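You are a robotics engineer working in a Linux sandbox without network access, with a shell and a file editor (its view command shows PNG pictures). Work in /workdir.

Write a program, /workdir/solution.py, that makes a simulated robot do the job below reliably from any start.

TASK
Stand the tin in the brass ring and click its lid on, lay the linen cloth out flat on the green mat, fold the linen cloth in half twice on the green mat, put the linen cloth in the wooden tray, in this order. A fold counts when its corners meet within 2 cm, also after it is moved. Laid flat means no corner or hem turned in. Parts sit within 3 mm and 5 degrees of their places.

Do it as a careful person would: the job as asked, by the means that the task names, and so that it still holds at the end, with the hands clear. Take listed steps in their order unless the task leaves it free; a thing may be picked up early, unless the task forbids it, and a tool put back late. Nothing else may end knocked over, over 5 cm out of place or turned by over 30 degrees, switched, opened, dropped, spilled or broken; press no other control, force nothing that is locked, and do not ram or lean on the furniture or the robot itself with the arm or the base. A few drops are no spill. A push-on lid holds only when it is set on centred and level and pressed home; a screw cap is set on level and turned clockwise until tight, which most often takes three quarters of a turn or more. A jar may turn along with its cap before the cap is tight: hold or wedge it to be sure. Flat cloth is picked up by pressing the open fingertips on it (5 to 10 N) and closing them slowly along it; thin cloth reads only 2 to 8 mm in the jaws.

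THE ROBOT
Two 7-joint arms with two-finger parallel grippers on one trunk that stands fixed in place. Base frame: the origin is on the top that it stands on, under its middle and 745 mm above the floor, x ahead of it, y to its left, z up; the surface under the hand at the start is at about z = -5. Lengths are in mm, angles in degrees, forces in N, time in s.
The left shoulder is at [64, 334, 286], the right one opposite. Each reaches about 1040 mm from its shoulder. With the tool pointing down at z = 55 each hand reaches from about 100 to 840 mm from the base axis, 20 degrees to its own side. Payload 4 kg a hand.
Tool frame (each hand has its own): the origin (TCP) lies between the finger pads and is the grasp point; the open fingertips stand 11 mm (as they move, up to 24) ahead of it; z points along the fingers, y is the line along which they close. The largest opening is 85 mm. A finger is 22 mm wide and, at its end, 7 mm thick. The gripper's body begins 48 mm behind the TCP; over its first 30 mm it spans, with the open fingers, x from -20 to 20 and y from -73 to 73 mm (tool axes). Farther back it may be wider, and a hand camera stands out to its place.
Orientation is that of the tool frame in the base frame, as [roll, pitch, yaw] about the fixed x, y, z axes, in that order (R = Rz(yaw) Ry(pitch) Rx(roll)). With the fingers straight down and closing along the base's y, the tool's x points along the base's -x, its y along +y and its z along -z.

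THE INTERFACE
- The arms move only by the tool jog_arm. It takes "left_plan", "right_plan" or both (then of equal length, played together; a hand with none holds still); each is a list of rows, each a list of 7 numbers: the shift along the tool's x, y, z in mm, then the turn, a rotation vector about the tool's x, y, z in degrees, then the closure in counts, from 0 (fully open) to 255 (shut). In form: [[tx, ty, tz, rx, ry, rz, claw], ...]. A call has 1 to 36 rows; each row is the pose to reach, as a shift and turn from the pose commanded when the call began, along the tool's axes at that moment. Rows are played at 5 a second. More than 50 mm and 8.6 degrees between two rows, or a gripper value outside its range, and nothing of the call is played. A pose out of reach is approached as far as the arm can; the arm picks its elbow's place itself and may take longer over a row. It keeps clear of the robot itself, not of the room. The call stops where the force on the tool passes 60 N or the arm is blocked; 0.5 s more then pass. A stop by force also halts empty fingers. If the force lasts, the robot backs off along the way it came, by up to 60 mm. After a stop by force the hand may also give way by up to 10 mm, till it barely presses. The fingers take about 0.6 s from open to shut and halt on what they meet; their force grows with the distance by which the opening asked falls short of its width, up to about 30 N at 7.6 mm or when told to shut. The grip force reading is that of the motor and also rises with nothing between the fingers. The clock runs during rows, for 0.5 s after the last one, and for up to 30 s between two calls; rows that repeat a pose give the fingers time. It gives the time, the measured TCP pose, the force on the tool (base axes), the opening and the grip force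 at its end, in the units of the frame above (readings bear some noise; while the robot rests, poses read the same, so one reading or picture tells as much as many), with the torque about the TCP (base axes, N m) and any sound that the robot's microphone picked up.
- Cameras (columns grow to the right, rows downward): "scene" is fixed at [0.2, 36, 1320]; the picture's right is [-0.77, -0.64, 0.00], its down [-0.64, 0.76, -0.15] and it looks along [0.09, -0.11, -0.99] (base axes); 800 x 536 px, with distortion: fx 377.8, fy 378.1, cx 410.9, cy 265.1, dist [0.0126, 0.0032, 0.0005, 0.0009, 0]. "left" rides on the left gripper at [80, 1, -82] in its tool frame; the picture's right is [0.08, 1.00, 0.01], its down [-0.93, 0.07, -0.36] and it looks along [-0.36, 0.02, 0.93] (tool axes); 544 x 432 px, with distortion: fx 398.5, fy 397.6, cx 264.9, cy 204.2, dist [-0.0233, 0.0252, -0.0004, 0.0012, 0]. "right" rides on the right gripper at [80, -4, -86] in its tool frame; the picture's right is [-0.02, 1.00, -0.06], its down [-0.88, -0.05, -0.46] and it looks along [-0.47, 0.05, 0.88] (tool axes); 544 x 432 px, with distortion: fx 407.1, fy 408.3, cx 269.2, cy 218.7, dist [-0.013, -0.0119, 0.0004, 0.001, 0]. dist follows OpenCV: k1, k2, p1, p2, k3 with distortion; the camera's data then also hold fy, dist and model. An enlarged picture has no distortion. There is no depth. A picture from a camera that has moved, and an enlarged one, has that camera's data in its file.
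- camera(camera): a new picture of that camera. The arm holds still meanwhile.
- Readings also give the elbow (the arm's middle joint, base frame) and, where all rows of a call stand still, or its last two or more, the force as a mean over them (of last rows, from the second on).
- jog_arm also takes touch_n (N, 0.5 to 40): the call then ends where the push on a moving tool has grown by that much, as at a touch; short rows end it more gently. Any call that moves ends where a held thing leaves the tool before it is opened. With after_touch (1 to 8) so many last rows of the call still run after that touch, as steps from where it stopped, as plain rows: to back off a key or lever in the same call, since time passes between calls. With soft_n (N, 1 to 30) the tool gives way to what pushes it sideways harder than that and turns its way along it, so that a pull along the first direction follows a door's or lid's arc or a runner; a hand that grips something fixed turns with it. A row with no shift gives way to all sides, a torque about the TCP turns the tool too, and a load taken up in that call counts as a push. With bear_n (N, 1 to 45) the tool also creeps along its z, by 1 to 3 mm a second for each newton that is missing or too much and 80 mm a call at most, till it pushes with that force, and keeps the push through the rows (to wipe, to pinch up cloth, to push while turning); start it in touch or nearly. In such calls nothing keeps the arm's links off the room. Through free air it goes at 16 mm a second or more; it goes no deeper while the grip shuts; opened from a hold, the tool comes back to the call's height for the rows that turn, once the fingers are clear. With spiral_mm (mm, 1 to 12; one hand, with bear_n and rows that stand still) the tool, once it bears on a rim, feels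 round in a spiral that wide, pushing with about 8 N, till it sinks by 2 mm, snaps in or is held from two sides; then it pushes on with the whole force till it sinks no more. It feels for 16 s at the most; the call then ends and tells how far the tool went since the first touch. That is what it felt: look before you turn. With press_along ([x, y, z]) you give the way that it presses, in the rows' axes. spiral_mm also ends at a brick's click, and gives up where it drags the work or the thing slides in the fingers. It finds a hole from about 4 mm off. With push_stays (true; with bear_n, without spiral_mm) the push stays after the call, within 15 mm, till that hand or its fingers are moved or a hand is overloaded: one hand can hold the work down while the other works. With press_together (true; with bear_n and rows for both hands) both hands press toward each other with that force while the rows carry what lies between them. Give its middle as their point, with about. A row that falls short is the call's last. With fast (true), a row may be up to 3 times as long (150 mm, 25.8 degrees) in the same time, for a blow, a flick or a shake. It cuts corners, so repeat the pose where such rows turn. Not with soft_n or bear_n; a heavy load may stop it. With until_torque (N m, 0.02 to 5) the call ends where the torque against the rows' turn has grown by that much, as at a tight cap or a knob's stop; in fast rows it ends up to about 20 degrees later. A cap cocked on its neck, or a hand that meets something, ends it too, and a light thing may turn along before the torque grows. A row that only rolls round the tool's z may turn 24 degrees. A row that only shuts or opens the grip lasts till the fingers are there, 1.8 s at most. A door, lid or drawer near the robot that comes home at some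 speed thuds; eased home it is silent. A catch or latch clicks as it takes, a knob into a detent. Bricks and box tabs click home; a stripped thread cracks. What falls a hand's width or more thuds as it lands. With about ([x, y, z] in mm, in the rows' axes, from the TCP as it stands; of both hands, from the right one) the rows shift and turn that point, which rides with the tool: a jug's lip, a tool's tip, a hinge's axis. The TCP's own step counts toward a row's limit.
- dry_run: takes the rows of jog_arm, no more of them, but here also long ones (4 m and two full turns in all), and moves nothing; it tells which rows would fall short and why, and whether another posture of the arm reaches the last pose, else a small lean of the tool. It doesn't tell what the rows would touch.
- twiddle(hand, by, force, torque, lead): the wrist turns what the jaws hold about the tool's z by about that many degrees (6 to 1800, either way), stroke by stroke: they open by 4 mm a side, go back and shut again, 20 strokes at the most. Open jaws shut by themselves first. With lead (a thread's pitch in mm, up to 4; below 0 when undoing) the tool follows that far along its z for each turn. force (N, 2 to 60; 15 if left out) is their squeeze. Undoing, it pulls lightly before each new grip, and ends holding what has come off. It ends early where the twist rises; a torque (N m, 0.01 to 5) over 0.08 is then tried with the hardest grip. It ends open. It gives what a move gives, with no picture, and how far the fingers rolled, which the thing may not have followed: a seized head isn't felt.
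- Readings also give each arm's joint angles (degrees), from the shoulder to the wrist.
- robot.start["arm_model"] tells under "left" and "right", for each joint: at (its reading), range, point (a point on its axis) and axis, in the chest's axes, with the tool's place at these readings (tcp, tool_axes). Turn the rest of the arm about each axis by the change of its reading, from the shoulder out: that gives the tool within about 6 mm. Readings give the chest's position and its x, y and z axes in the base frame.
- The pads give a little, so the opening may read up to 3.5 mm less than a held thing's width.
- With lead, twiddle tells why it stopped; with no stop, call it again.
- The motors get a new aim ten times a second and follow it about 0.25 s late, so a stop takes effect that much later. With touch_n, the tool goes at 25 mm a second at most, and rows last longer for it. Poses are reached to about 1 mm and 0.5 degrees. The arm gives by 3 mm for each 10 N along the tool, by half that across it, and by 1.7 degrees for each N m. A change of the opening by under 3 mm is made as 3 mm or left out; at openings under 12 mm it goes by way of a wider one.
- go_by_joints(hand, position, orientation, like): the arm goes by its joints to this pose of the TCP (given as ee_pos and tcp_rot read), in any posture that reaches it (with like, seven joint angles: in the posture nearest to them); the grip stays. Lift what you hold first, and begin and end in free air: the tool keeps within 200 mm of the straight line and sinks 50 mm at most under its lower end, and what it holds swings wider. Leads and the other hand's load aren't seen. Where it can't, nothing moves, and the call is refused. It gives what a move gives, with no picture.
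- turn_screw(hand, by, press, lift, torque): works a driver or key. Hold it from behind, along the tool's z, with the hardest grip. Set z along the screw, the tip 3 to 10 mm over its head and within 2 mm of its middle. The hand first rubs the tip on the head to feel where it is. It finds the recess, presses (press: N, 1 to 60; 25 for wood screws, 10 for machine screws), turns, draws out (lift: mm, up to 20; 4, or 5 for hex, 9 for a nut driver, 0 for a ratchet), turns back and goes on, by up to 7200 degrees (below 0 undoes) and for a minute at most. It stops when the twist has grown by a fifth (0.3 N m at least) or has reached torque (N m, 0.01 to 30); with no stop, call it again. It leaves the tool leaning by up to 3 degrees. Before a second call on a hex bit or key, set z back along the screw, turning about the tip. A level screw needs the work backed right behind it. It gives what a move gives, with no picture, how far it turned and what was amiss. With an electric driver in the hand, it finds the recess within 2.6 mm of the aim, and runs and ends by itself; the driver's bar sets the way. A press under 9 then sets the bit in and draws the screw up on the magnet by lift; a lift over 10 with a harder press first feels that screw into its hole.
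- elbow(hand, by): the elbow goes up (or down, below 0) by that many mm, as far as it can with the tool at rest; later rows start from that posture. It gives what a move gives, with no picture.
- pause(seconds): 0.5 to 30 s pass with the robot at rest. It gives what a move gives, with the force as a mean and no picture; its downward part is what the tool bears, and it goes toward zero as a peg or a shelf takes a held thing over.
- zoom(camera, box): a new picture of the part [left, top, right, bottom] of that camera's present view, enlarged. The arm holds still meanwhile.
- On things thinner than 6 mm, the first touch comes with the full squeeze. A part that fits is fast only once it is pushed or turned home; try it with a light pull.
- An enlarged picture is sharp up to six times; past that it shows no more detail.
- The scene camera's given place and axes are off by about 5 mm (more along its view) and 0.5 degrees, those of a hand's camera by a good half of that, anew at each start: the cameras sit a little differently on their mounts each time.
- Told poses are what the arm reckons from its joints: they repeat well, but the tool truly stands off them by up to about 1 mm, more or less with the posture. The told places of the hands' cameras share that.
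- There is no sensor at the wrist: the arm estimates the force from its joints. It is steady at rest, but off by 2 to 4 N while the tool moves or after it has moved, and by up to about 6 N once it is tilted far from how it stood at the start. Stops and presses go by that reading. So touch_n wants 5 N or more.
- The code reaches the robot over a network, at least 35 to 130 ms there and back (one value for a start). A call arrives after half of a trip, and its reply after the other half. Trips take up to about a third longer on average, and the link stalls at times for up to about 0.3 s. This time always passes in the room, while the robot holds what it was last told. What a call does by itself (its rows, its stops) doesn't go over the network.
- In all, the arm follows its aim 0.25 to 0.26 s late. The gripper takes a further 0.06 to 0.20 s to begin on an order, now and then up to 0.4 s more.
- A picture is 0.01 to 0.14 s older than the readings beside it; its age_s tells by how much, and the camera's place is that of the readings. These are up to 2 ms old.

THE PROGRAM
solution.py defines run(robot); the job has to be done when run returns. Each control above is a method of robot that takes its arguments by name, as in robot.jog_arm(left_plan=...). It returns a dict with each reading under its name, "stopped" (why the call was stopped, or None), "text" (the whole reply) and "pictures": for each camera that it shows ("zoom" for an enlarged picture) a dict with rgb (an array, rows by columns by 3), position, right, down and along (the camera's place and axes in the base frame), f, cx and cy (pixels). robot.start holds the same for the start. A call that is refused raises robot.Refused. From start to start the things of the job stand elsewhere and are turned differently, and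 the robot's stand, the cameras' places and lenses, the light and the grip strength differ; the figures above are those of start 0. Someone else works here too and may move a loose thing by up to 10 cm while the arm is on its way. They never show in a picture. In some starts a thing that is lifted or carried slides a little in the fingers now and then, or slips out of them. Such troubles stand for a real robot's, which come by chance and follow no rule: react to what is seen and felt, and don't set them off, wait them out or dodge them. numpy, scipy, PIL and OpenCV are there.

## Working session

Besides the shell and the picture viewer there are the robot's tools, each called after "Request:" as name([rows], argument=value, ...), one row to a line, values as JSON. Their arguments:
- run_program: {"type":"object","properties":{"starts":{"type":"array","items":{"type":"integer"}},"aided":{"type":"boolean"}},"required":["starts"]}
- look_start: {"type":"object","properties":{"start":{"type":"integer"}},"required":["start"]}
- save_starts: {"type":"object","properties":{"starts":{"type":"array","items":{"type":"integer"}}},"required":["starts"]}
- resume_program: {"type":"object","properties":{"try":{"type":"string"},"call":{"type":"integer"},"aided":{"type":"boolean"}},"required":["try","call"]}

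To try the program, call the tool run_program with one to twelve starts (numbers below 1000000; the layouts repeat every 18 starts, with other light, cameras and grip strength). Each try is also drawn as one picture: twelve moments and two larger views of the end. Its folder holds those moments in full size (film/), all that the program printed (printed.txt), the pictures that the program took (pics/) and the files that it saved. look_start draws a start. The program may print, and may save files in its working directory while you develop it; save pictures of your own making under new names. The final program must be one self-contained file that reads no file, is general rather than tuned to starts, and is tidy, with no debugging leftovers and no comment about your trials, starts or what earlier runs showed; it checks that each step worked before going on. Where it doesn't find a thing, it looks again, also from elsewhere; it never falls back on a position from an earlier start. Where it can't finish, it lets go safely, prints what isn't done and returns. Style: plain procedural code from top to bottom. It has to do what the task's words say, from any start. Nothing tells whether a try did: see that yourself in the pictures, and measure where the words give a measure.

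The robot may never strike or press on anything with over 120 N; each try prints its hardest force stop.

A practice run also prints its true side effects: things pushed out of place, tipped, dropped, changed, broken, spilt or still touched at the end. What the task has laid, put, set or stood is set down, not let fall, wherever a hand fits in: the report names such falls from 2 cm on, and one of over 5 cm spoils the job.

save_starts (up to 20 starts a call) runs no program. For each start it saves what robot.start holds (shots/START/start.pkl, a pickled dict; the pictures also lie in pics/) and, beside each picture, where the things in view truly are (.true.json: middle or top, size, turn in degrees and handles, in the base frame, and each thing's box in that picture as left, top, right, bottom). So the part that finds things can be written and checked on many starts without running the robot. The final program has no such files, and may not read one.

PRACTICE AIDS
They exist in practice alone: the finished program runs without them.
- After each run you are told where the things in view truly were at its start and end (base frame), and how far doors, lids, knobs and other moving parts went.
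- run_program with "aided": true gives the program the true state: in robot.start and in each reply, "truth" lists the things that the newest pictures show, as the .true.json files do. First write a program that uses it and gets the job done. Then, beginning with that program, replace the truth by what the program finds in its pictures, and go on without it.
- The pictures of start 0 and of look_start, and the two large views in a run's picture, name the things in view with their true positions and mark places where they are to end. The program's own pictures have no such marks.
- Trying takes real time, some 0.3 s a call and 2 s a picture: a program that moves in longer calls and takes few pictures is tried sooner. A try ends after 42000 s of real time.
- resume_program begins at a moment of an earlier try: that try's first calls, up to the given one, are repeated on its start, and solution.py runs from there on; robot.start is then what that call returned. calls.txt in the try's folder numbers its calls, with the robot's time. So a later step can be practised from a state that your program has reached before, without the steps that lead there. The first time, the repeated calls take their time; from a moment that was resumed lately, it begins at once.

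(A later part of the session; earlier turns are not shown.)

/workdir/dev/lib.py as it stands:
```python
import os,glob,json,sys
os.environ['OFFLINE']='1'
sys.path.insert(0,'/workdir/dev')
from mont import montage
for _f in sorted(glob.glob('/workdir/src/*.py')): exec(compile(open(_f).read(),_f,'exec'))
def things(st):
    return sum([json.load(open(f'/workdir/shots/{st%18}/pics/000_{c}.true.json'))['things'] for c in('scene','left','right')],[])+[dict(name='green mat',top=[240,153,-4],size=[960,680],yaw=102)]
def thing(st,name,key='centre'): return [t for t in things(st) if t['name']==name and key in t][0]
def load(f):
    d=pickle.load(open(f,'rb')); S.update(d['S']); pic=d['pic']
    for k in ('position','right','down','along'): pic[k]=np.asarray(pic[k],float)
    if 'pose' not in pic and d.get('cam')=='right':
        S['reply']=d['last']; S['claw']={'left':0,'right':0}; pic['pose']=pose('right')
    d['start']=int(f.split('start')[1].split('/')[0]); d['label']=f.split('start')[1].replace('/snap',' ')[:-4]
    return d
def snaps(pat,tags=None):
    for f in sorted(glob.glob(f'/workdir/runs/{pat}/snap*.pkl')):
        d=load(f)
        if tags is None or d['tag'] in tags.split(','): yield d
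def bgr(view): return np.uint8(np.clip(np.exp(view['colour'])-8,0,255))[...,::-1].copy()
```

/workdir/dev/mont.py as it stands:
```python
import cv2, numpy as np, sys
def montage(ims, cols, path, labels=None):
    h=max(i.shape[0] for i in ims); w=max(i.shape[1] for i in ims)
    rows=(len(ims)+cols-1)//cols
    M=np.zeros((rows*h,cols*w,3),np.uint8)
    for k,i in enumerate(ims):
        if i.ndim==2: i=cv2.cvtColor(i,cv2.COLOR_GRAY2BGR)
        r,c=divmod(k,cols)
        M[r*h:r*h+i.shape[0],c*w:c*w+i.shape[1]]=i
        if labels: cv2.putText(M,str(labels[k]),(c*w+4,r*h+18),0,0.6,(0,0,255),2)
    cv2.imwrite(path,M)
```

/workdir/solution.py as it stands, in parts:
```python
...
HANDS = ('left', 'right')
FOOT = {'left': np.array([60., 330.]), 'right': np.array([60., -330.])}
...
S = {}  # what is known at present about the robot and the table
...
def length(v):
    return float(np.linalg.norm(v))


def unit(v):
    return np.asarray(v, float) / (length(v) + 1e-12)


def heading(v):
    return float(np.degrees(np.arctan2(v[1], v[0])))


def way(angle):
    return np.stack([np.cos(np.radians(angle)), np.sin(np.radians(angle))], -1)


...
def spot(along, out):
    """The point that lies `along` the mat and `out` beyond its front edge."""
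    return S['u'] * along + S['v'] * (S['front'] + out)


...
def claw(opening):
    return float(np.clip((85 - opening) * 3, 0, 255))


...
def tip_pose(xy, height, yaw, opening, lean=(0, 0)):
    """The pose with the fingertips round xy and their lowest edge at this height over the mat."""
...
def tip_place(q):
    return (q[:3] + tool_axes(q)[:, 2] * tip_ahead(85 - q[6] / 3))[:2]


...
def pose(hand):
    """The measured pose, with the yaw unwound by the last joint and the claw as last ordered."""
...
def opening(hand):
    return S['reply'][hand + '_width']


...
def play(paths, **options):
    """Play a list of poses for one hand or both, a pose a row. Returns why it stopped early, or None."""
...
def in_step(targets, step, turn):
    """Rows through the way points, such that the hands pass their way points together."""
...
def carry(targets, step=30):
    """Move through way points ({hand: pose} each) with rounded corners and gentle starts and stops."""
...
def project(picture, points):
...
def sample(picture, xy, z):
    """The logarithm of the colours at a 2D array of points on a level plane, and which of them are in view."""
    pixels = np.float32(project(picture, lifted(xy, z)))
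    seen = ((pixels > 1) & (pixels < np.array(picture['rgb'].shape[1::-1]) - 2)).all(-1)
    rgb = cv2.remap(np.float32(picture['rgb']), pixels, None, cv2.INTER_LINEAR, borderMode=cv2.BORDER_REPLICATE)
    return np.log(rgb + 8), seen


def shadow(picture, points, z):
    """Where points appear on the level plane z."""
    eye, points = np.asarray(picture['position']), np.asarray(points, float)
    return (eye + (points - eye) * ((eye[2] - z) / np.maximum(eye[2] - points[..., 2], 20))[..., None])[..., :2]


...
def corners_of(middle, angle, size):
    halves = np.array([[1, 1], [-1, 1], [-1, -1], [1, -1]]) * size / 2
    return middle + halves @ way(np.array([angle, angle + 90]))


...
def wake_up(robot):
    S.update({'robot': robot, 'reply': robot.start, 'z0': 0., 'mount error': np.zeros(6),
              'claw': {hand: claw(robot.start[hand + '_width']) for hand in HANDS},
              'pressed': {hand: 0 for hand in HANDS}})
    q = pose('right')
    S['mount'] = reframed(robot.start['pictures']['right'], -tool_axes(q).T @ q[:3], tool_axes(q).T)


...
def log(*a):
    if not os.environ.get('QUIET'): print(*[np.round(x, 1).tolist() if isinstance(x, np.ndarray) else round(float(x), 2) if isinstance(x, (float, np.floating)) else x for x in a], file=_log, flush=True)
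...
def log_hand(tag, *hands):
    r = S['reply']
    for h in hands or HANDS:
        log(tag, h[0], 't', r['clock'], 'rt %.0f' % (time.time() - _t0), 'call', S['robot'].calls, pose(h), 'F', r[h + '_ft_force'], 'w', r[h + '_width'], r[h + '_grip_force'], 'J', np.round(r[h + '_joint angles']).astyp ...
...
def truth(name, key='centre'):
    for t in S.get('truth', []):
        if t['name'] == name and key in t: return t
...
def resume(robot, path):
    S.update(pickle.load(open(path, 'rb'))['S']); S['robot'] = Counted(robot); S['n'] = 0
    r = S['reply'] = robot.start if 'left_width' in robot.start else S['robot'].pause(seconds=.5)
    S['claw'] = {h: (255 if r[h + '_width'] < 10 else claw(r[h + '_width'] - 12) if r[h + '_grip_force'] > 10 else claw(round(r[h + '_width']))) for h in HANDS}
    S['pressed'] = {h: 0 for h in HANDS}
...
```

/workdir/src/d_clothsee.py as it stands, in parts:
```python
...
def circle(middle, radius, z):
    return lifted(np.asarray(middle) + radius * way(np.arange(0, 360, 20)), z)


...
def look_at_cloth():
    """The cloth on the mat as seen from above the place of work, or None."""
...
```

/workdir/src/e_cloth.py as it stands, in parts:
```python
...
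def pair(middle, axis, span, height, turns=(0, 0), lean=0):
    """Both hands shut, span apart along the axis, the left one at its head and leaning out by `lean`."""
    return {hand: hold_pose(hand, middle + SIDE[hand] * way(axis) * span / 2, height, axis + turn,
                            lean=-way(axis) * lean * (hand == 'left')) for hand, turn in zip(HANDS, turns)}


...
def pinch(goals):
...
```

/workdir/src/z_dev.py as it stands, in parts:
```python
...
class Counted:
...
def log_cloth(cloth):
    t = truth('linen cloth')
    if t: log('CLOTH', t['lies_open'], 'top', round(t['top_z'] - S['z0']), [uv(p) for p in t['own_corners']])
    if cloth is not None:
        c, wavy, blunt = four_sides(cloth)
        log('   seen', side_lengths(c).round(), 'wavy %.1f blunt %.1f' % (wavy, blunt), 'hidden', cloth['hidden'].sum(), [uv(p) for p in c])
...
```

View /workdir/out/m1.png

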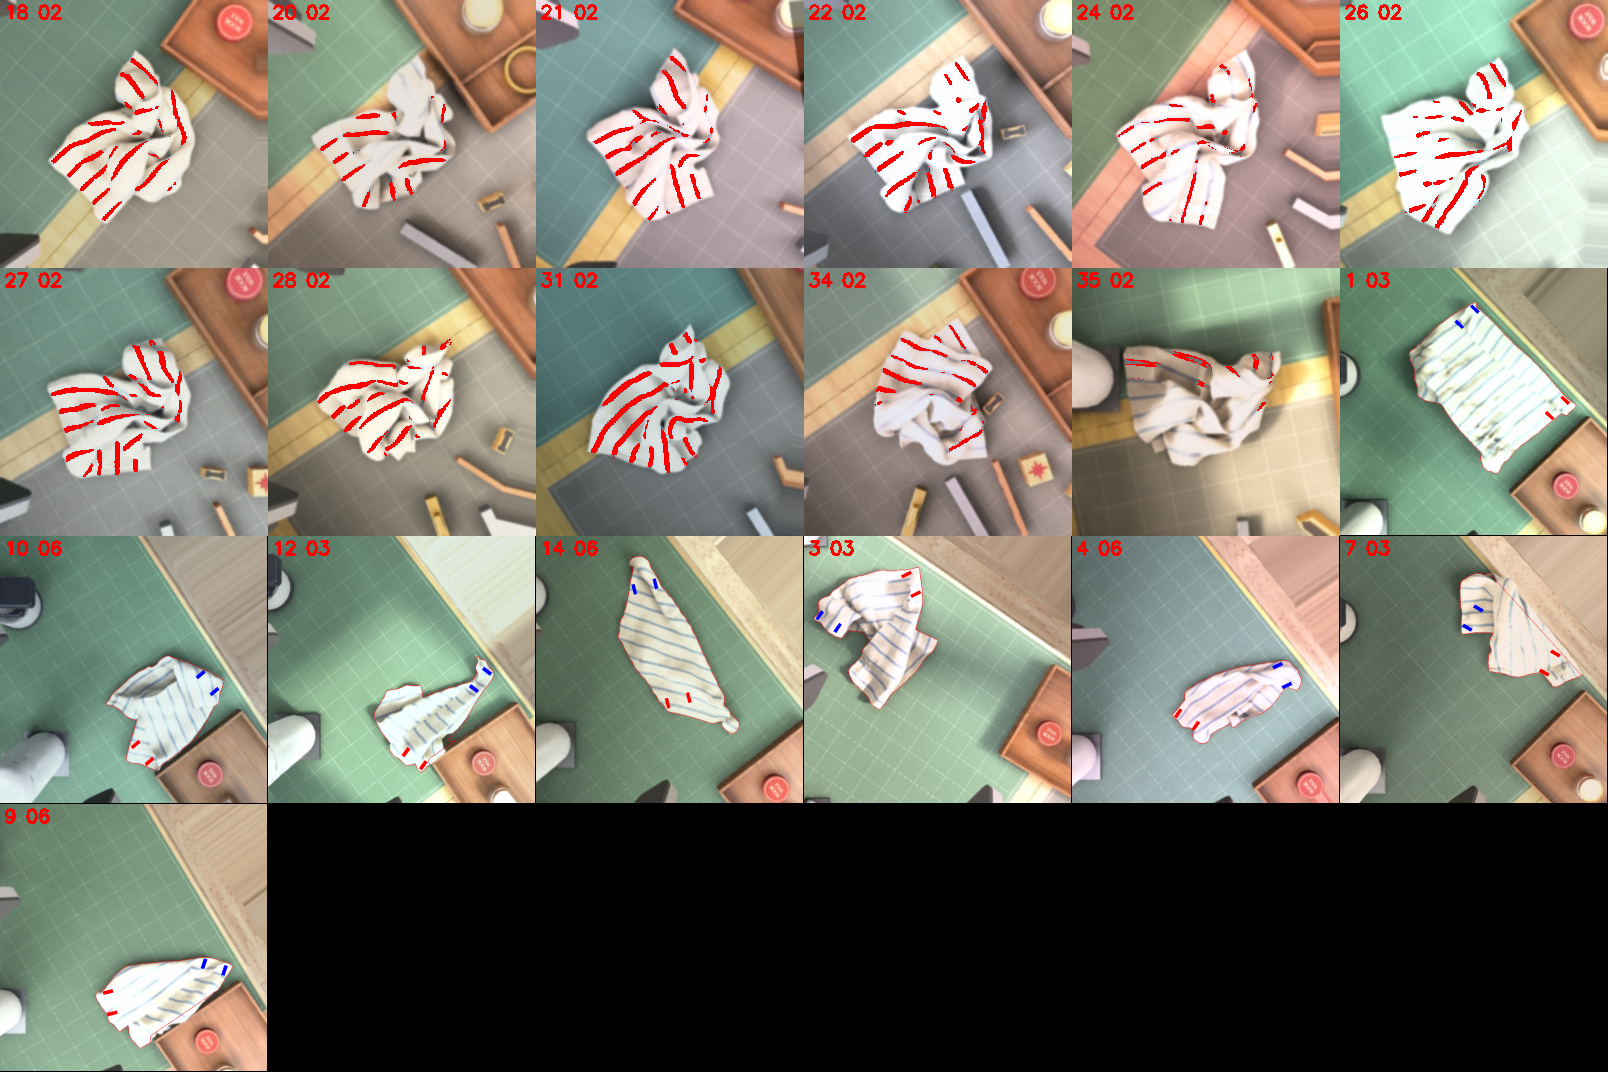

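```bash
cd /workdir; sed -i 's/(thin > .06) \& (dark > .06)/(thin > .04) \& (dark > .04)/' src/d_clothsee.py; cat > dev/guard.py <<'E'
_run = run
def run(robot):
    import traceback
    try: _run(robot)
    except Exception: log('CRASH', traceback.format_exc()[-900:])
    log_hand('END')
E
cat > dev/cl_view.py <<'E'
from lib import *
# usage: cl_view.py 'pattern' cols [lo:hi per run] [half]
pat,cols=sys.argv[1],int(sys.argv[2]); sl=slice(*[int(x) if x else None for x in (sys.argv[3] if len(sys.argv)>3 else ':').split(':')]); half=float(sys.argv[4]) if len(sys.argv)>4 else 270
W=1600//cols; ims=[];lab=[]
for r in sorted(sum([glob.glob('/workdir/runs/'+p) for p in pat.split(',')],[]),key=lambda r:(r.split('_start')[0],int(r.split('start')[1]))):
    fs=[f for f in sorted(glob.glob(r+'/snap*.pkl'),key=lambda f:int(f.split('snap')[1][:-4])) if pickle.load(open(f,'rb'))['tag'] in os.environ.get('TAGS','cloth').split(',')][sl]
    for f in fs:
        d=load(f); pic=d['pic']; t=np.linspace(-half,half,2*W)
        c=S['bay'][0] if d['tag']=='bay' else spot(S['work'],-170)
        G=c+t[None,:,None]*-S['u']+t[:,None,None]*-S['v']
        col,seen=sample(pic,G,S['z0']); im=cv2.resize(np.uint8(np.clip(np.exp(col)-8,0,255))[...,::-1]*seen[...,None],(W,W),interpolation=cv2.INTER_AREA)
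        T=truth('linen cloth')
        for k,p in enumerate(T['own_corners'] if T else []):
            p=shadow(pic,p,S['z0'])-c
            cv2.circle(im,(int(W/2-p@S['u']*W/2/half),int(W/2-p@S['v']*W/2/half)),3,[(0,0,255),(0,200,255),(255,0,255),(255,0,0)][k],1)
        cv2.putText(im,d['label']+(' %.0f'%(100*T['lies_open']) if T else ''),(2,12),0,.42,(0,0,255),1)
        ims.append(im)
montage(ims,cols,'/workdir/out/m1.png')
E
cat src/*.py dev/guard.py > solution.py
```

```text
(no output)
```

Request:
run_program(starts=[0,2,3,4,5,7,9,10,16,17], aided=true)

```text
start 0: the program ran to its end; ended at 229 s after 107 calls; force stops 0; side effects: none; picture: runs/023_start0/film.png
truly, at the start (base frame, mm): wooden tray middle [666.0, -292.0, 7.0], turned 144.0 degrees; wax tin middle [653.0, -318.0, 16.0], turned 144.0 degrees; tin lid middle [590.0, -261.0, 7.0], turned 144.0 degrees; linen cloth middle [444.0, -433.0, 14.0], its own corners [[457.0, -403.0, -5.0], [445.0, -303.0, 8.0], [365.0, -499.0, -5.0], [478.0, -511.0, -5.0]], 28% lying open; green mat top [101.0, -75.0, -5.0], turned 139.0 degrees; wooden tray top [635.0, -269.0, 1.0], turned 144.0 degrees; letter i block middle [655.0, -537.0, 6.0], turned 164.0 degrees; wooden reglet middle [666.0, -614.0, 6.0], turned 139.0 degrees; metal furniture bar middle [660.0, -664.0, 6.0], turned 141.0 degrees; spring quoin middle [606.0, -728.0, 12.0], turned 87.0 degrees; star block middle [728.0, -530.0, 6.0], turned 172.0 degrees
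truly, at the end (base frame, mm): wooden tray middle [664.0, -291.0, 7.0], turned 144.0 degrees; wax tin middle [738.0, -369.0, 16.0], turned 146.0 degrees; tin lid middle [738.0, -370.0, 29.0], turned 145.0 degrees; linen cloth middle [444.0, -433.0, 14.0], its own corners [[457.0, -403.0, -5.0], [445.0, -303.0, 8.0], [365.0, -499.0, -5.0], [478.0, -511.0, -5.0]], 28% lying open; green mat top [101.0, -75.0, -5.0], turned 139.0 degrees; wooden tray top [633.0, -269.0, 1.0], turned 144.0 degrees; star block middle [728.0, -530.0, 6.0], turned 172.0 degrees; letter i block middle [655.0, -537.0, 6.0], turned 164.0 degrees; letter b block middle [808.0, -588.0, 6.0], turned 155.0 degrees; wooden reglet middle [666.0, -614.0, 6.0], turned 139.0 degrees; metal furniture bar middle [660.0, -664.0, 6.0], turned 141.0 degrees; type chase middle [902.0, -783.0, 7.0], turned 97.0 degrees

start 2: the program ran to its end; ended at 243 s after 107 calls; force stops 0; side effects: none; picture: runs/023_start2/film.png
truly, at the start (base frame, mm): wooden tray middle [629.0, -328.0, 6.0], turned 125.0 degrees; wax tin middle [607.0, -351.0, 16.0], turned 125.0 degrees; tin lid middle [564.0, -272.0, 6.0], turned 125.0 degrees; linen cloth middle [490.0, -532.0, 14.0], its own corners [[518.0, -520.0, -6.0], [517.0, -413.0, 9.0], [377.0, -574.0, -6.0], [512.0, -599.0, -6.0]], 25% lying open; green mat top [139.0, -99.0, -7.0], turned 132.0 degrees; wooden tray top [605.0, -294.0, 0.0], turned 125.0 degrees; letter i block middle [626.0, -632.0, 4.0], turned 113.0 degrees; metal furniture bar middle [547.0, -702.0, 4.0], turned 148.0 degrees; star block middle [716.0, -613.0, 5.0], turned 105.0 degrees; wooden reglet middle [659.0, -722.0, 3.0], turned 111.0 degrees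; spring quoin middle [534.0, -799.0, 11.0], turned 86.0 degrees; letter b block middle [749.0, -675.0, 5.0], turned 112.0 degrees; type chase middle [803.0, -833.0, 5.0], turned 133.0 degrees
truly, at the end (base frame, mm): wooden tray middle [629.0, -327.0, 6.0], turned 125.0 degrees; wax tin middle [678.0, -432.0, 16.0], turned 124.0 degrees; tin lid middle [678.0, -432.0, 29.0], turned 125.0 degrees; linen cloth middle [490.0, -532.0, 14.0], its own corners [[518.0, -520.0, -6.0], [517.0, -413.0, 9.0], [377.0, -574.0, -6.0], [512.0, -599.0, -6.0]], 25% lying open; green mat top [139.0, -99.0, -7.0], turned 132.0 degrees; wooden tray top [605.0, -294.0, 0.0], turned 125.0 degrees; star block middle [716.0, -613.0, 5.0], turned 105.0 degrees; letter i block middle [626.0, -632.0, 4.0], turned 113.0 degrees; wooden reglet middle [659.0, -722.0, 3.0], turned 111.0 degrees; metal furniture bar middle [547.0, -702.0, 4.0], turned 148.0 degrees; spring quoin middle [534.0, -799.0, 11.0], turned 86.0 degrees; type chase middle [803.0, -833.0, 5.0], turned 133.0 degrees

start 3: the program ran to its end; ended at 654 s after 260 calls; force stops 0; side effects: none; picture: runs/023_start3/film.png
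truly, at the start (base frame, mm): wooden tray middle [683.0, -161.0, 8.0], turned 149.0 degrees; wax tin middle [672.0, -189.0, 17.0], turned 149.0 degrees; tin lid middle [604.0, -136.0, 8.0], turned 149.0 degrees; linen cloth middle [493.0, -361.0, 17.0], its own corners [[508.0, -340.0, -4.0], [500.0, -236.0, 10.0], [395.0, -400.0, -4.0], [558.0, -458.0, -4.0]], 27% lying open; green mat top [123.0, -26.0, -4.0], turned 145.0 degrees; wooden tray top [650.0, -141.0, 2.0], turned 149.0 degrees
truly, at the end (base frame, mm): wooden tray middle [686.0, -162.0, 8.0], turned 148.0 degrees; wax tin middle [765.0, -237.0, 17.0], turned 148.0 degrees; tin lid middle [765.0, -237.0, 29.0], turned 147.0 degrees; linen cloth middle [359.0, 14.0, -2.0], its own corners [[586.0, 62.0, -2.0], [363.0, 205.0, -4.0], [133.0, -35.0, -4.0], [398.0, -212.0, -4.0]], 92% lying open; green mat top [123.0, -26.0, -4.0], turned 145.0 degrees; wooden tray top [653.0, -142.0, 2.0], turned 148.0 degrees; letter i block middle [726.0, -385.0, 7.0], turned 137.0 degrees

start 4: the program ran to its end; ended at 130 s after 67 calls; force stops 0; side effects: none; picture: runs/023_start4/film.png
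truly, at the start (base frame, mm): wooden tray middle [644.0, -445.0, 6.0], turned 128.0 degrees; wax tin middle [623.0, -469.0, 16.0], turned 128.0 degrees; tin lid middle [576.0, -392.0, 6.0], turned 128.0 degrees; linen cloth middle [450.0, -635.0, 16.0], its own corners [[475.0, -615.0, -6.0], [486.0, -520.0, 1.0], [343.0, -680.0, -6.0], [489.0, -713.0, -6.0]], 25% lying open; green mat top [128.0, -130.0, -6.0], turned 129.0 degrees; wooden tray top [619.0, -413.0, 0.0], turned 128.0 degrees; letter i block middle [558.0, -634.0, 5.0], turned 102.0 degrees; metal furniture bar middle [517.0, -777.0, 4.0], turned 118.0 degrees; spring quoin middle [460.0, -862.0, 10.0], turned 130.0 degrees; star block middle [663.0, -690.0, 4.0], turned 137.0 degrees
truly, at the end (base frame, mm): wooden tray middle [644.0, -445.0, 6.0], turned 128.0 degrees; wax tin middle [697.0, -548.0, 16.0], turned 128.0 degrees; tin lid middle [576.0, -392.0, 6.0], turned 128.0 degrees; linen cloth middle [450.0, -635.0, 16.0], its own corners [[475.0, -615.0, -6.0], [486.0, -520.0, 1.0], [343.0, -680.0, -6.0], [489.0, -713.0, -6.0]], 25% lying open; green mat top [128.0, -130.0, -6.0], turned 129.0 degrees; wooden tray top [619.0, -413.0, 0.0], turned 128.0 degrees; metal furniture bar middle [517.0, -777.0, 4.0], turned 118.0 degrees; wooden reglet middle [627.0, -798.0, 4.0], turned 130.0 degrees; letter i block middle [558.0, -634.0, 5.0], turned 102.0 degrees; spring quoin middle [460.0, -862.0, 10.0], turned 130.0 degrees; star block middle [663.0, -690.0, 4.0], turned 137.0 degrees; letter b block middle [721.0, -819.0, 5.0], turned 104.0 degrees

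start 5: the program ran to its end; ended at 130 s after 60 calls; force stops 0; side effects: none; picture: runs/023_start5/film.png
truly, at the start (base frame, mm): wooden tray middle [606.0, -463.0, 4.0], turned 131.0 degrees; wax tin middle [588.0, -484.0, 12.0], turned 131.0 degrees; tin lid middle [543.0, -418.0, 4.0], turned 131.0 degrees; linen cloth middle [386.0, -656.0, 11.0], its own corners [[420.0, -635.0, -7.0], [411.0, -532.0, 19.0], [271.0, -677.0, -7.0], [414.0, -756.0, -7.0]], 27% lying open; green mat top [107.0, -165.0, -7.0], turned 130.0 degrees; wooden tray top [583.0, -436.0, -1.0], turned 131.0 degrees; letter i block middle [561.0, -643.0, 5.0], turned 159.0 degrees; wooden reglet middle [545.0, -733.0, 3.0], turned 156.0 degrees; star block middle [664.0, -702.0, 5.0], turned 172.0 degrees
truly, at the end (base frame, mm): wooden tray middle [606.0, -463.0, 4.0], turned 131.0 degrees; wax tin middle [657.0, -551.0, 12.0], turned 129.0 degrees; tin lid middle [543.0, -419.0, 4.0], turned 131.0 degrees; linen cloth middle [386.0, -656.0, 11.0], its own corners [[420.0, -635.0, -7.0], [411.0, -532.0, 19.0], [271.0, -677.0, -7.0], [414.0, -756.0, -7.0]], 27% lying open; green mat top [107.0, -165.0, -7.0], turned 130.0 degrees; wooden tray top [583.0, -435.0, -1.0], turned 131.0 degrees; wooden reglet middle [545.0, -733.0, 3.0], turned 156.0 degrees; metal furniture bar middle [556.0, -835.0, 3.0], turned 139.0 degrees; spring quoin middle [537.0, -893.0, 11.0], turned 145.0 degrees; letter i block middle [561.0, -643.0, 5.0], turned 159.0 degrees; star block middle [664.0, -702.0, 5.0], turned 172.0 degrees; letter b block middle [696.0, -769.0, 5.0], turned 106.0 degrees; type chase middle [756.0, -954.0, 5.0], turned 101.0 degrees; bookplate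 leaflet middle [573.0, -1161.0, 127.0], turned 146.0 degrees

start 7: the program ran to its end; ended at 187 s after 84 calls; force stops 0; side effects: none; picture: runs/023_start7/film.png
truly, at the start (base frame, mm): wooden tray middle [578.0, -338.0, 10.0], turned 135.0 degrees; wax tin middle [560.0, -363.0, 19.0], turned 135.0 degrees; tin lid middle [508.0, -296.0, 10.0], turned 135.0 degrees; linen cloth middle [355.0, -462.0, 21.0], its own corners [[385.0, -455.0, -1.0], [392.0, -357.0, -1.0], [260.0, -506.0, -1.0], [355.0, -572.0, -1.0]], 27% lying open; green mat top [57.0, -70.0, -2.0], turned 132.0 degrees; wooden tray top [551.0, -311.0, 4.0], turned 135.0 degrees; letter i block middle [577.0, -566.0, 9.0], turned 169.0 degrees; wooden reglet middle [560.0, -661.0, 8.0], turned 144.0 degrees; metal furniture bar middle [500.0, -695.0, 8.0], turned 121.0 degrees; star block middle [604.0, -628.0, 9.0], turned 132.0 degrees; spring quoin middle [438.0, -757.0, 16.0], turned 88.0 degrees; letter b block middle [674.0, -620.0, 10.0], turned 157.0 degrees
truly, at the end (base frame, mm): wooden tray middle [578.0, -338.0, 10.0], turned 135.0 degrees; wax tin middle [638.0, -427.0, 19.0], turned 122.0 degrees; tin lid middle [508.0, -296.0, 10.0], turned 135.0 degrees; linen cloth middle [355.0, -462.0, 21.0], its own corners [[385.0, -455.0, -1.0], [392.0, -357.0, -1.0], [260.0, -506.0, -1.0], [355.0, -572.0, -1.0]], 27% lying open; green mat top [57.0, -70.0, -2.0], turned 132.0 degrees; wooden tray top [551.0, -311.0, 4.0], turned 135.0 degrees; metal furniture bar middle [500.0, -695.0, 8.0], turned 121.0 degrees; wooden reglet middle [560.0, -661.0, 8.0], turned 144.0 degrees; spring quoin middle [438.0, -757.0, 16.0], turned 88.0 degrees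; star block middle [604.0, -628.0, 9.0], turned 132.0 degrees; letter i block middle [577.0, -566.0, 9.0], turned 169.0 degrees; letter b block middle [674.0, -620.0, 10.0], turned 157.0 degrees

start 9: the program ran to its end; ended at 474 s after 183 calls; force stops 0; side effects: none; picture: runs/023_start9/film.png
truly, at the start (base frame, mm): wooden tray middle [582.0, -451.0, 11.0], turned 124.0 degrees; wax tin middle [560.0, -472.0, 20.0], turned 124.0 degrees; tin lid middle [521.0, -396.0, 11.0], turned 124.0 degrees; linen cloth middle [359.0, -578.0, 18.0], its own corners [[376.0, -556.0, -1.0], [399.0, -478.0, -1.0], [245.0, -593.0, -1.0], [384.0, -677.0, -1.0]], 26% lying open; green mat top [123.0, -92.0, -1.0], turned 121.0 degrees; wooden tray top [561.0, -419.0, 5.0], turned 124.0 degrees; letter i block middle [476.0, -680.0, 10.0], turned 83.0 degrees; star block middle [549.0, -692.0, 10.0], turned 92.0 degrees; wooden reglet middle [507.0, -782.0, 10.0], turned 116.0 degrees; metal furniture bar middle [422.0, -813.0, 10.0], turned 107.0 degrees; spring quoin middle [363.0, -858.0, 17.0], turned 81.0 degrees; letter b block middle [625.0, -787.0, 10.0], turned 94.0 degrees
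truly, at the end (base frame, mm): wooden tray middle [583.0, -451.0, 11.0], turned 124.0 degrees; wax tin middle [627.0, -551.0, 20.0], turned 124.0 degrees; tin lid middle [627.0, -551.0, 32.0], turned 124.0 degrees; linen cloth middle [395.0, -129.0, 2.0], its own corners [[374.0, 16.0, 23.0], [232.0, -43.0, 3.0], [314.0, -332.0, -1.0], [563.0, -243.0, -1.0]], 73% lying open; green mat top [123.0, -92.0, -1.0], turned 121.0 degrees; wooden tray top [561.0, -419.0, 5.0], turned 124.0 degrees

start 10: the program ran to its end; ended at 711 s after 273 calls; force stops 0; side effects: none; picture: runs/023_start10/film.png
truly, at the start (base frame, mm): wooden tray middle [495.0, -425.0, 12.0], turned 128.0 degrees; wax tin middle [474.0, -448.0, 21.0], turned 128.0 degrees; tin lid middle [428.0, -372.0, 12.0], turned 128.0 degrees; linen cloth middle [252.0, -601.0, 22.0], its own corners [[280.0, -612.0, 0.0], [328.0, -510.0, 14.0], [151.0, -623.0, 0.0], [274.0, -681.0, 0.0]], 23% lying open; green mat top [24.0, -88.0, -1.0], turned 123.0 degrees; wooden tray top [471.0, -393.0, 6.0], turned 128.0 degrees; letter i block middle [406.0, -661.0, 11.0], turned 155.0 degrees; wooden reglet middle [387.0, -721.0, 9.0], turned 147.0 degrees; star block middle [502.0, -705.0, 11.0], turned 101.0 degrees; spring quoin middle [308.0, -780.0, 17.0], turned 109.0 degrees
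truly, at the end (base frame, mm): wooden tray middle [495.0, -425.0, 12.0], turned 128.0 degrees; wax tin middle [548.0, -526.0, 21.0], turned 127.0 degrees; tin lid middle [548.0, -526.0, 33.0], turned 127.0 degrees; linen cloth middle [336.0, -113.0, -4.0], its own corners [[295.0, -339.0, 3.0], [120.0, -74.0, 11.0], [339.0, 88.0, -54.0], [521.0, -169.0, -32.0]], 79% lying open; green mat top [24.0, -88.0, -1.0], turned 123.0 degrees; wooden tray top [471.0, -394.0, 6.0], turned 128.0 degrees

start 16: the program ran to its end; ended at 764 s after 271 calls; force stops 0; side effects: none; picture: runs/023_start16/film.png
truly, at the start (base frame, mm): wooden tray middle [658.0, -556.0, 3.0], turned 125.0 degrees; wax tin middle [636.0, -577.0, 12.0], turned 125.0 degrees; tin lid middle [595.0, -501.0, 3.0], turned 125.0 degrees; linen cloth middle [443.0, -681.0, 11.0], its own corners [[457.0, -765.0, -7.0], [475.0, -554.0, -9.0], [439.0, -618.0, -9.0], [463.0, -734.0, -9.0]], 25% lying open; green mat top [127.0, -156.0, -9.0], turned 125.0 degrees; wooden tray top [636.0, -524.0, -3.0], turned 125.0 degrees; letter i block middle [528.0, -686.0, 2.0], turned 136.0 degrees; star block middle [592.0, -784.0, 3.0], turned 109.0 degrees; spring quoin middle [408.0, -848.0, 8.0], turned 72.0 degrees; wooden reglet middle [553.0, -828.0, 0.0], turned 112.0 degrees; metal furniture bar middle [493.0, -852.0, 1.0], turned 120.0 degrees; letter b block middle [661.0, -817.0, 2.0], turned 145.0 degrees
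truly, at the end (base frame, mm): wooden tray middle [658.0, -556.0, 3.0], turned 125.0 degrees; wax tin middle [703.0, -657.0, 12.0], turned 124.0 degrees; tin lid middle [703.0, -657.0, 24.0], turned 124.0 degrees; linen cloth middle [310.0, -207.0, -7.0], its own corners [[310.0, -412.0, -9.0], [435.0, -297.0, -8.0], [283.0, -19.0, -5.0], [132.0, -179.0, -5.0]], 77% lying open; wooden tray top [636.0, -524.0, -3.0], turned 125.0 degrees; letter i block middle [528.0, -686.0, 2.0], turned 136.0 degrees

start 17: the program ran to its end; ended at 694 s after 278 calls; force stops 0; side effects: linen is still touched; picture: runs/023_start17/film.png
truly, at the start (base frame, mm): wooden tray middle [558.0, -339.0, 8.0], turned 97.0 degrees; wax tin middle [530.0, -347.0, 16.0], turned 97.0 degrees; tin lid middle [529.0, -266.0, 8.0], turned 97.0 degrees; linen cloth middle [250.0, -366.0, 13.0], its own corners [[288.0, -373.0, -3.0], [365.0, -292.0, 9.0], [125.0, -330.0, -3.0], [171.0, -448.0, -3.0]], 29% lying open; wooden tray top [553.0, -303.0, 2.0], turned 97.0 degrees; letter i block middle [409.0, -547.0, 8.0], turned 110.0 degrees; metal furniture bar middle [311.0, -607.0, 6.0], turned 95.0 degrees; star block middle [501.0, -634.0, 8.0], turned 142.0 degrees; wooden reglet middle [385.0, -665.0, 6.0], turned 86.0 degrees; spring quoin middle [230.0, -630.0, 12.0], turned 75.0 degrees; letter b block middle [437.0, -705.0, 7.0], turned 108.0 degrees
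truly, at the end (base frame, mm): wooden tray middle [558.0, -339.0, 8.0], turned 97.0 degrees; tin lid middle [553.0, -444.0, 27.0], turned 97.0 degrees; linen cloth middle [426.0, -50.0, 6.0], its own corners [[391.0, 88.0, -3.0], [478.0, 9.0, -3.0], [544.0, -78.0, -3.0], [320.0, -151.0, -3.0]], 49% lying open; letter i block middle [409.0, -547.0, 8.0], turned 110.0 degrees
```

```bash
cd /workdir; cat > dev/sum.sh <<'E'
for d in $(ls -d /workdir/runs/$1* | sort -t t -k4 -n); do echo -n "$(basename $d): "; awk '/^CLOTH/{printf "%s ",$2} /^span/{printf "(%d%s%s) ",$2,($3=="True"?"C":""),($4=="True"?"":"~")} /^MISHAP/{printf "[M:%s %s %s] ",$3,$4,$NF} /^pull back/{printf "PB "} /^fetch/{printf "F "} /^shake/{printf "SH "} /^FOLD/{printf "%s ",$1} /^TRAY/{printf "TRAY "} /^both layers l/{printf "w=%s ",$21} /out of reach/{printf "OOR "} /refused/{printf "REF "} /^take/{printf "%s ",$2} /Error|GiveUp|Mishap:/{printf "<<%s>> ",$0} /^END r/{printf "t=%s rt=%s",$4,$6}' $d/log.txt; echo; done
E
sh dev/sum.sh 023; cd dev; python3 cl_view.py '023*' 10
```

```text
023_start0: tin lid lid lid lid lid lid <<    raise GiveUp('the lid would not click on')>> <<<run_path>.GiveUp: the lid would not click on>> t=229.3 rt=182
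023_start10: tin lid 0.23 F 0.22 (219) 0.31 SH [M:move with stopped] 0.31 SH 0.23 (273) 0.29 (227) 0.25 PB 0.31 (258) 0.63 PB 0.73 (318C) 0.64 PB 0.91 (284C) <<    raise GiveUp('the cloth would not lie flat')>> <<<run_path>.GiveUp: the cloth would not lie flat>> t=711.2 rt=1340
023_start16: tin lid 0.25 F 0.22 (338) 0.44 SH 0.27 (321) 0.4 (320) 0.57 PB 0.58 (303) 0.82 PB 0.85 (294) 0.76 (310) 0.73 (311C) 0.75 PB <<    raise GiveUp('the cloth would not lie flat')>> <<<run_path>.GiveUp: the cloth would not lie flat>> t=763.7 rt=1430
023_start17: tin lid 0.29 F 0.4 (199) 0.51 [M:cloth slipped hand] 0.35 [M:cloth slipped hand] 0.45 (276) 0.62 (312) 0.82 (256) 0.79 (303C) 0.73 PB 0.77 (310C) 0.72 PB 0.98 F <<    raise GiveUp('the cloth would not lie flat')>> <<<run_path>.GiveUp: the cloth would not lie flat>> t=693.6 rt=1295
023_start2: tin lid lid lid lid lid lid <<    raise GiveUp('the lid would not click on')>> <<<run_path>.GiveUp: the lid would not click on>> t=242.9 rt=190
023_start3: tin lid 0.27 F [M:fingers got cloth] 0.27 F 0.36 (371~) 0.32 SH 0.23 (227) 0.69 PB 0.72 (294) 0.61 PB 0.75 (257) 0.7 PB 0.73 (278C) 0.77 PB <<    raise GiveUp('the cloth would not lie flat')>> <<<run_path>.GiveUp: the cloth would not lie flat>> t=654.4 rt=1138
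023_start4: tin <<    raise GiveUp('the %s was not found' % name)>> <<<run_path>.GiveUp: the ring was not found>> t=129.5 rt=103
023_start5: tin <<    raise GiveUp('the %s was not found' % name)>> <<<run_path>.GiveUp: the ring was not found>> t=130.2 rt=101
023_start7: tin <<    raise GiveUp('the %s was not found' % name)>> <<<run_path>.GiveUp: the ring was not found>> t=187.3 rt=144
023_start9: tin lid 0.26 F 0.36 (227) 0.46 (210) 0.48 (216) 0.52 (235) 0.73 (287) 0.73 <<    raise GiveUp('a pose is out of the %s arm\'s reach' % hand)>> <<<run_path>.GiveUp: a pose is out of the left arm's reach>> t=474.1 rt=870
```

View /workdir/out/m1.png

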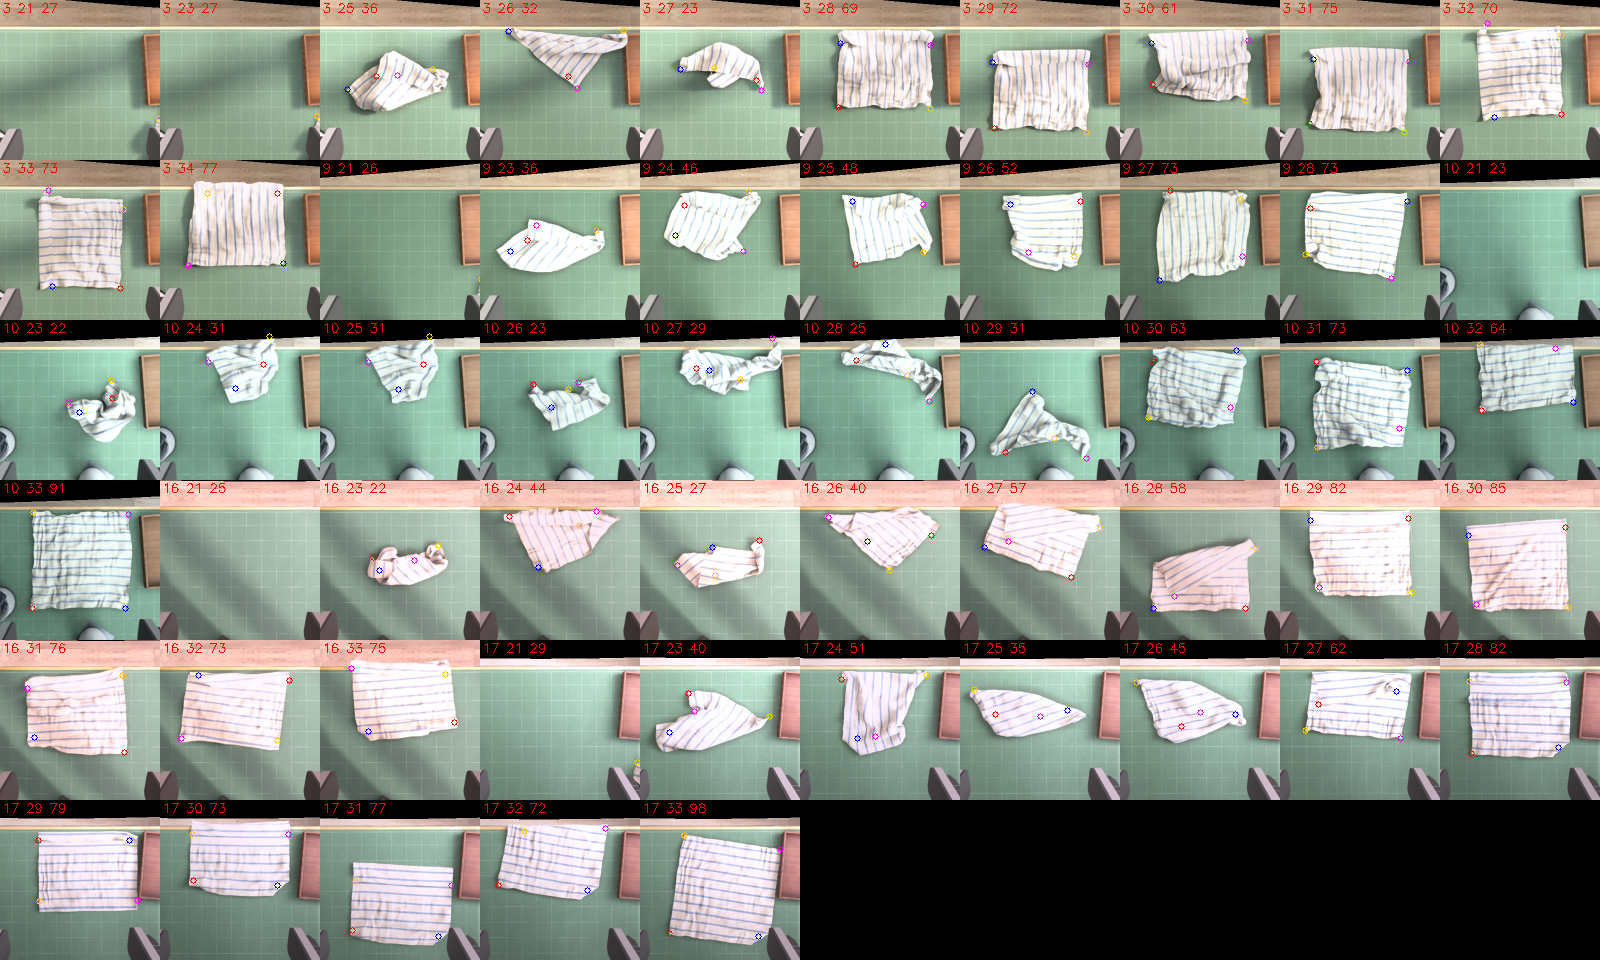

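```bash
cd /workdir
for s in 0 4 7; do echo == $s; grep "at \|TRUE\|touched\|calibration\|round" runs/023_start$s/log.txt | cut -c1-110 | awk '/touched/{f=1} f' | sed 's/, .size.*//' | head -$([ $s = 0 ] && echo 20 || echo 9) | tr '\n' ';'; done; cd dev; python3 cl_view.py '023_start17,023_start3,023_start10' 4 -4: 220
```

```text
== 0
touched 0.0 r t 96.4 rt 75 call 47 [741.6, -370.5, 35.9, 144.3, -0.3, -0.0, 135.0] F [0.3, -0.2, 0.9] w 53.2 2;    round tin 0.4;  at tin [739.6, -372.6] 28.0;    TRUE wax tin {'centre': [741.0, -370.0, 16.0];    TRUE tin lid {'centre': [590.0, -261.0, 7.0];    round lid 0.53;    round lid 0.59;  at lid [590.2, -261.5] 28.15;    TRUE wax tin {'centre': [741.0, -370.0, 16.0];    TRUE tin lid {'centre': [590.0, -261.0, 7.0];    round lid 0.49;touched 6.6 r t 133.6 rt 107 call 66 [740.5, -372.2, 50.3, 144.8, 0.1, -0.1, 122.1] F [0.7, -1.1, 0.6] w 54.9 ;    round lid 0.57;  at lid [737.3, -369.4] 31.47;    TRUE wax tin {'centre': [738.0, -369.0, 16.0];    TRUE tin lid {'centre': [738.0, -370.0, 29.0];    round lid 0.32;    round lid 0.62;  at lid [737.4, -369.4] 31.47;    TRUE wax tin {'centre': [738.0, -369.0, 16.0];== 4
touched 0.5 r t 96.3 rt 76 call 46 [697.0, -547.5, 34.7, 128.6, 0.1, -0.0, 123.6] F [1.4, -0.1, 1.1] w 57.3 40;    round tin 0.44;  at tin [694.6, -549.7] 29.8;    TRUE wax tin {'centre': [697.0, -548.0, 16.0];    TRUE tin lid {'centre': [576.0, -392.0, 6.0];    round ring 0.0;    round ring 0.01;    round ring 0.0;    round ring 0.0;== 7
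```

View /workdir/out/m1.png

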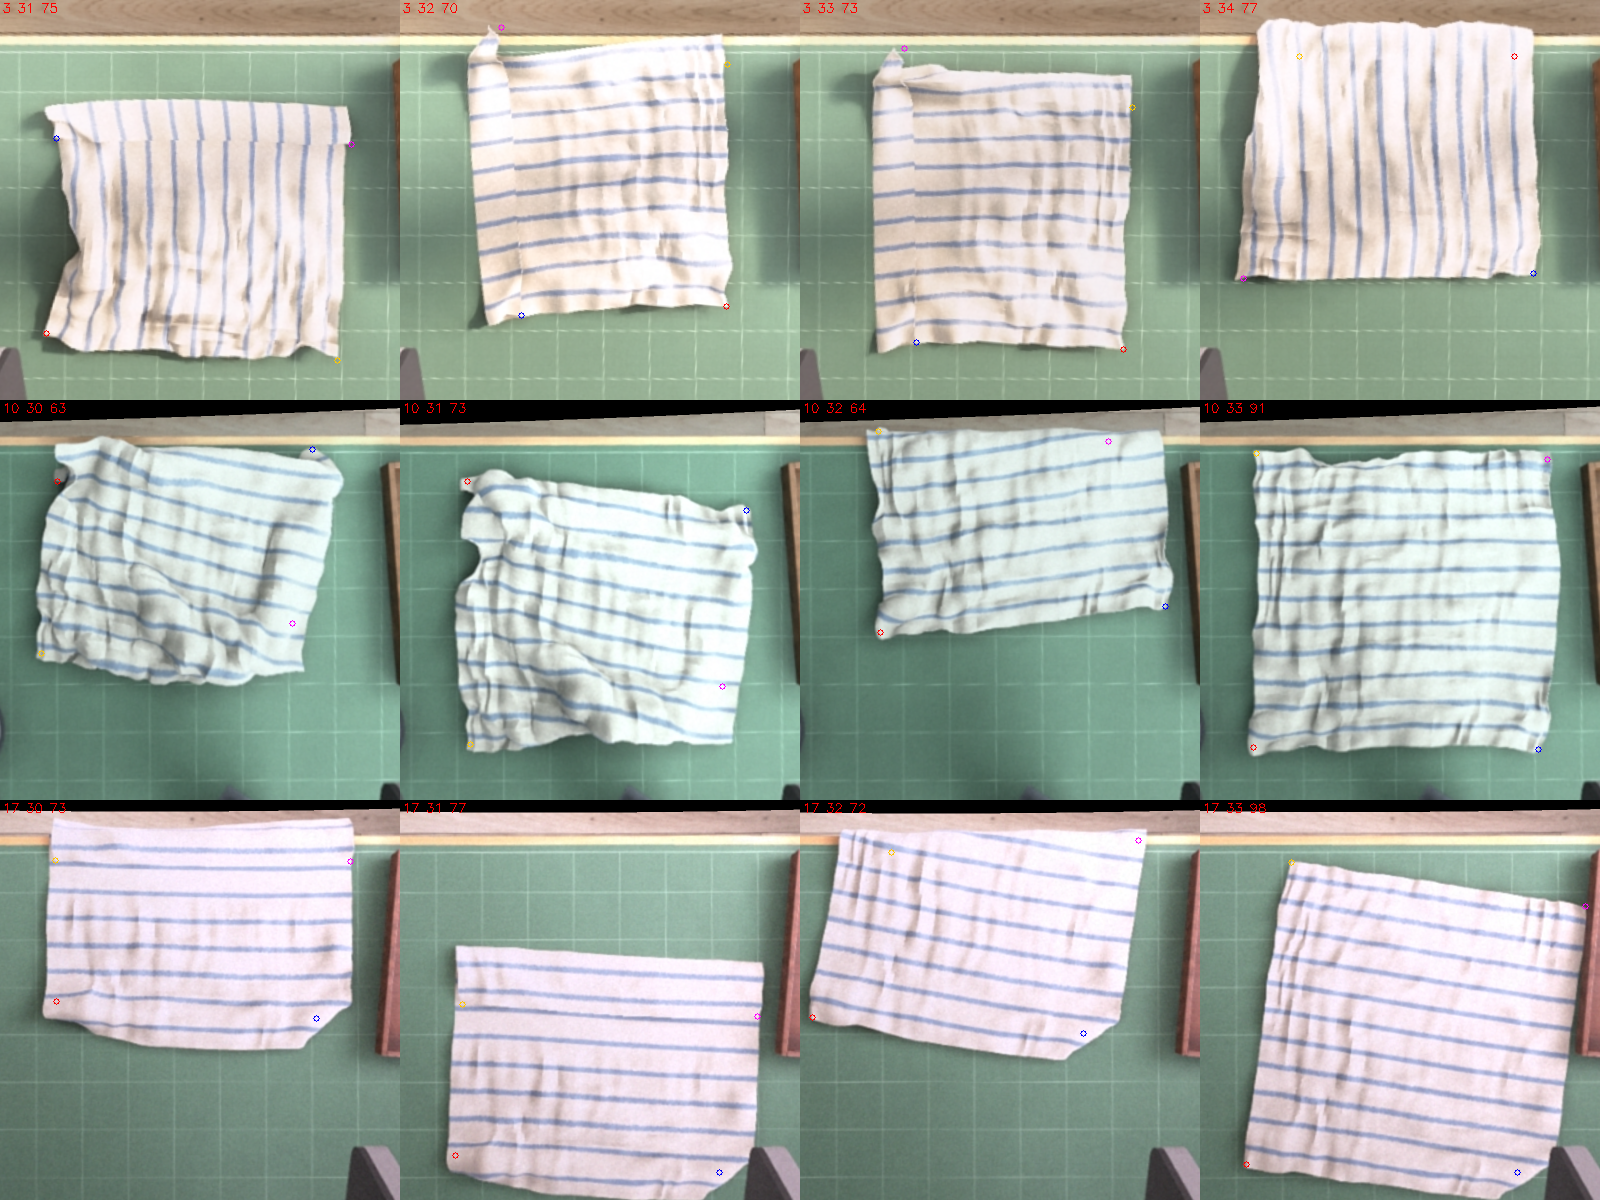

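```bash
cd /workdir
cat >> src/z_dev.py <<'E'
def fake_state(robot, st):
    import json
    T = sum([json.load(open(f'/workdir/shots/{st}/pics/000_{c}.true.json'))['things'] for c in ('scene', 'left', 'right')], [])
    class R: start = pickle.load(open(f'/workdir/shots/{st}/start.pkl', 'rb'))
    wake_up(R); S['robot'] = Counted(robot); r = S['reply'] = S['robot'].pause(seconds=.5)
    S['claw'] = {h: claw(round(r[h + '_width'])) for h in HANDS}
    m = [t for t in T if t['name'] == 'green mat'][0]; t = T[0]; b = [t for t in T if t['name'] == 'wooden tray' and 'top' in t][0]
    u, v = way(m['yaw']), way(m['yaw'] - 90); c = np.array(m['top'][:2])
    S.update({'u': u, 'v': v, 'front': c @ v + 340, 'back': c @ v - 340, 'end': c @ u - 480, 'far end': c @ u + 480, 'z0': m['top'][2], 'tray': (np.array(t['centre'][:2]), t['yaw'], np.array(t['size'][:2])), 'bay': (np.array(b['top'][:2]), b['yaw'], np.array(b['size']))})
    S['work'] = max((corners_of(*S['tray']) @ S['u']).max() + 195, FOOT['right'] @ S['u'] - 50)
def log_zoom(c, rad=230, z=0):
    if 'scene' not in S: S['scene'] = {k: v for k, v in S['robot'].camera(camera='scene')['pictures']['scene'].items() if k != 'rgb'}
    px = project(S['scene'], circle(c, rad, z)); lo = np.maximum(px.min(0), 0); hi = np.minimum(px.max(0), [800, 536])
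    S['truth'] = S['robot'].zoom(camera='scene', box=[int(lo[0]), int(lo[1]), int(hi[0]), int(hi[1])]).get('truth', []); log_cloth(None)
E
cat > dev/x2.py <<'E'
def run(robot):
    fake_state(robot, 14)
    cloth = look_at_cloth(); U = heading(S['u'])
    D, C, B, A = np.array(truth('linen cloth')['own_corners'])[:, :2]
    e = unit(A - D); f = way(heading(e) - 90)
    l, r = A - e * 12 - f * 33, D + e * 12 - f * 33
    pinch({'left': tip_pose(l, 0, heading(e), 42), 'right': tip_pose(r, 0, heading(e), 42)})
    span = length(l - r); air = spot(S['work'], -200); log('span0', span)
    carry([pair((l + r) / 2, heading(e), span - 6, 40), pair(air, U, span - 60, 340)], 35)
    for d in (-50, -40, -30, -20, -15, -10, -5, 0, 5, 10, 15, 20, 25, -10):
        play(in_step([pair(air, U, span + d, 340)], 5, 7))
        r = S['reply']; log(d, length(tip_place(pose('left')) - tip_place(pose('right'))) - span, [round(float(np.dot(r[h + '_ft_force'][:2], S['u'])), 1) for h in HANDS], [opening(h) for h in HANDS], r['left_torque'], r['right_torque'])
        if d in (-30, 0, 5, 10, 15, 20, 25, -10): S['robot'].camera(camera='right')
E
cat src/*.py dev/x2.py dev/guard.py > solution.py
```

```text
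(no output)
```

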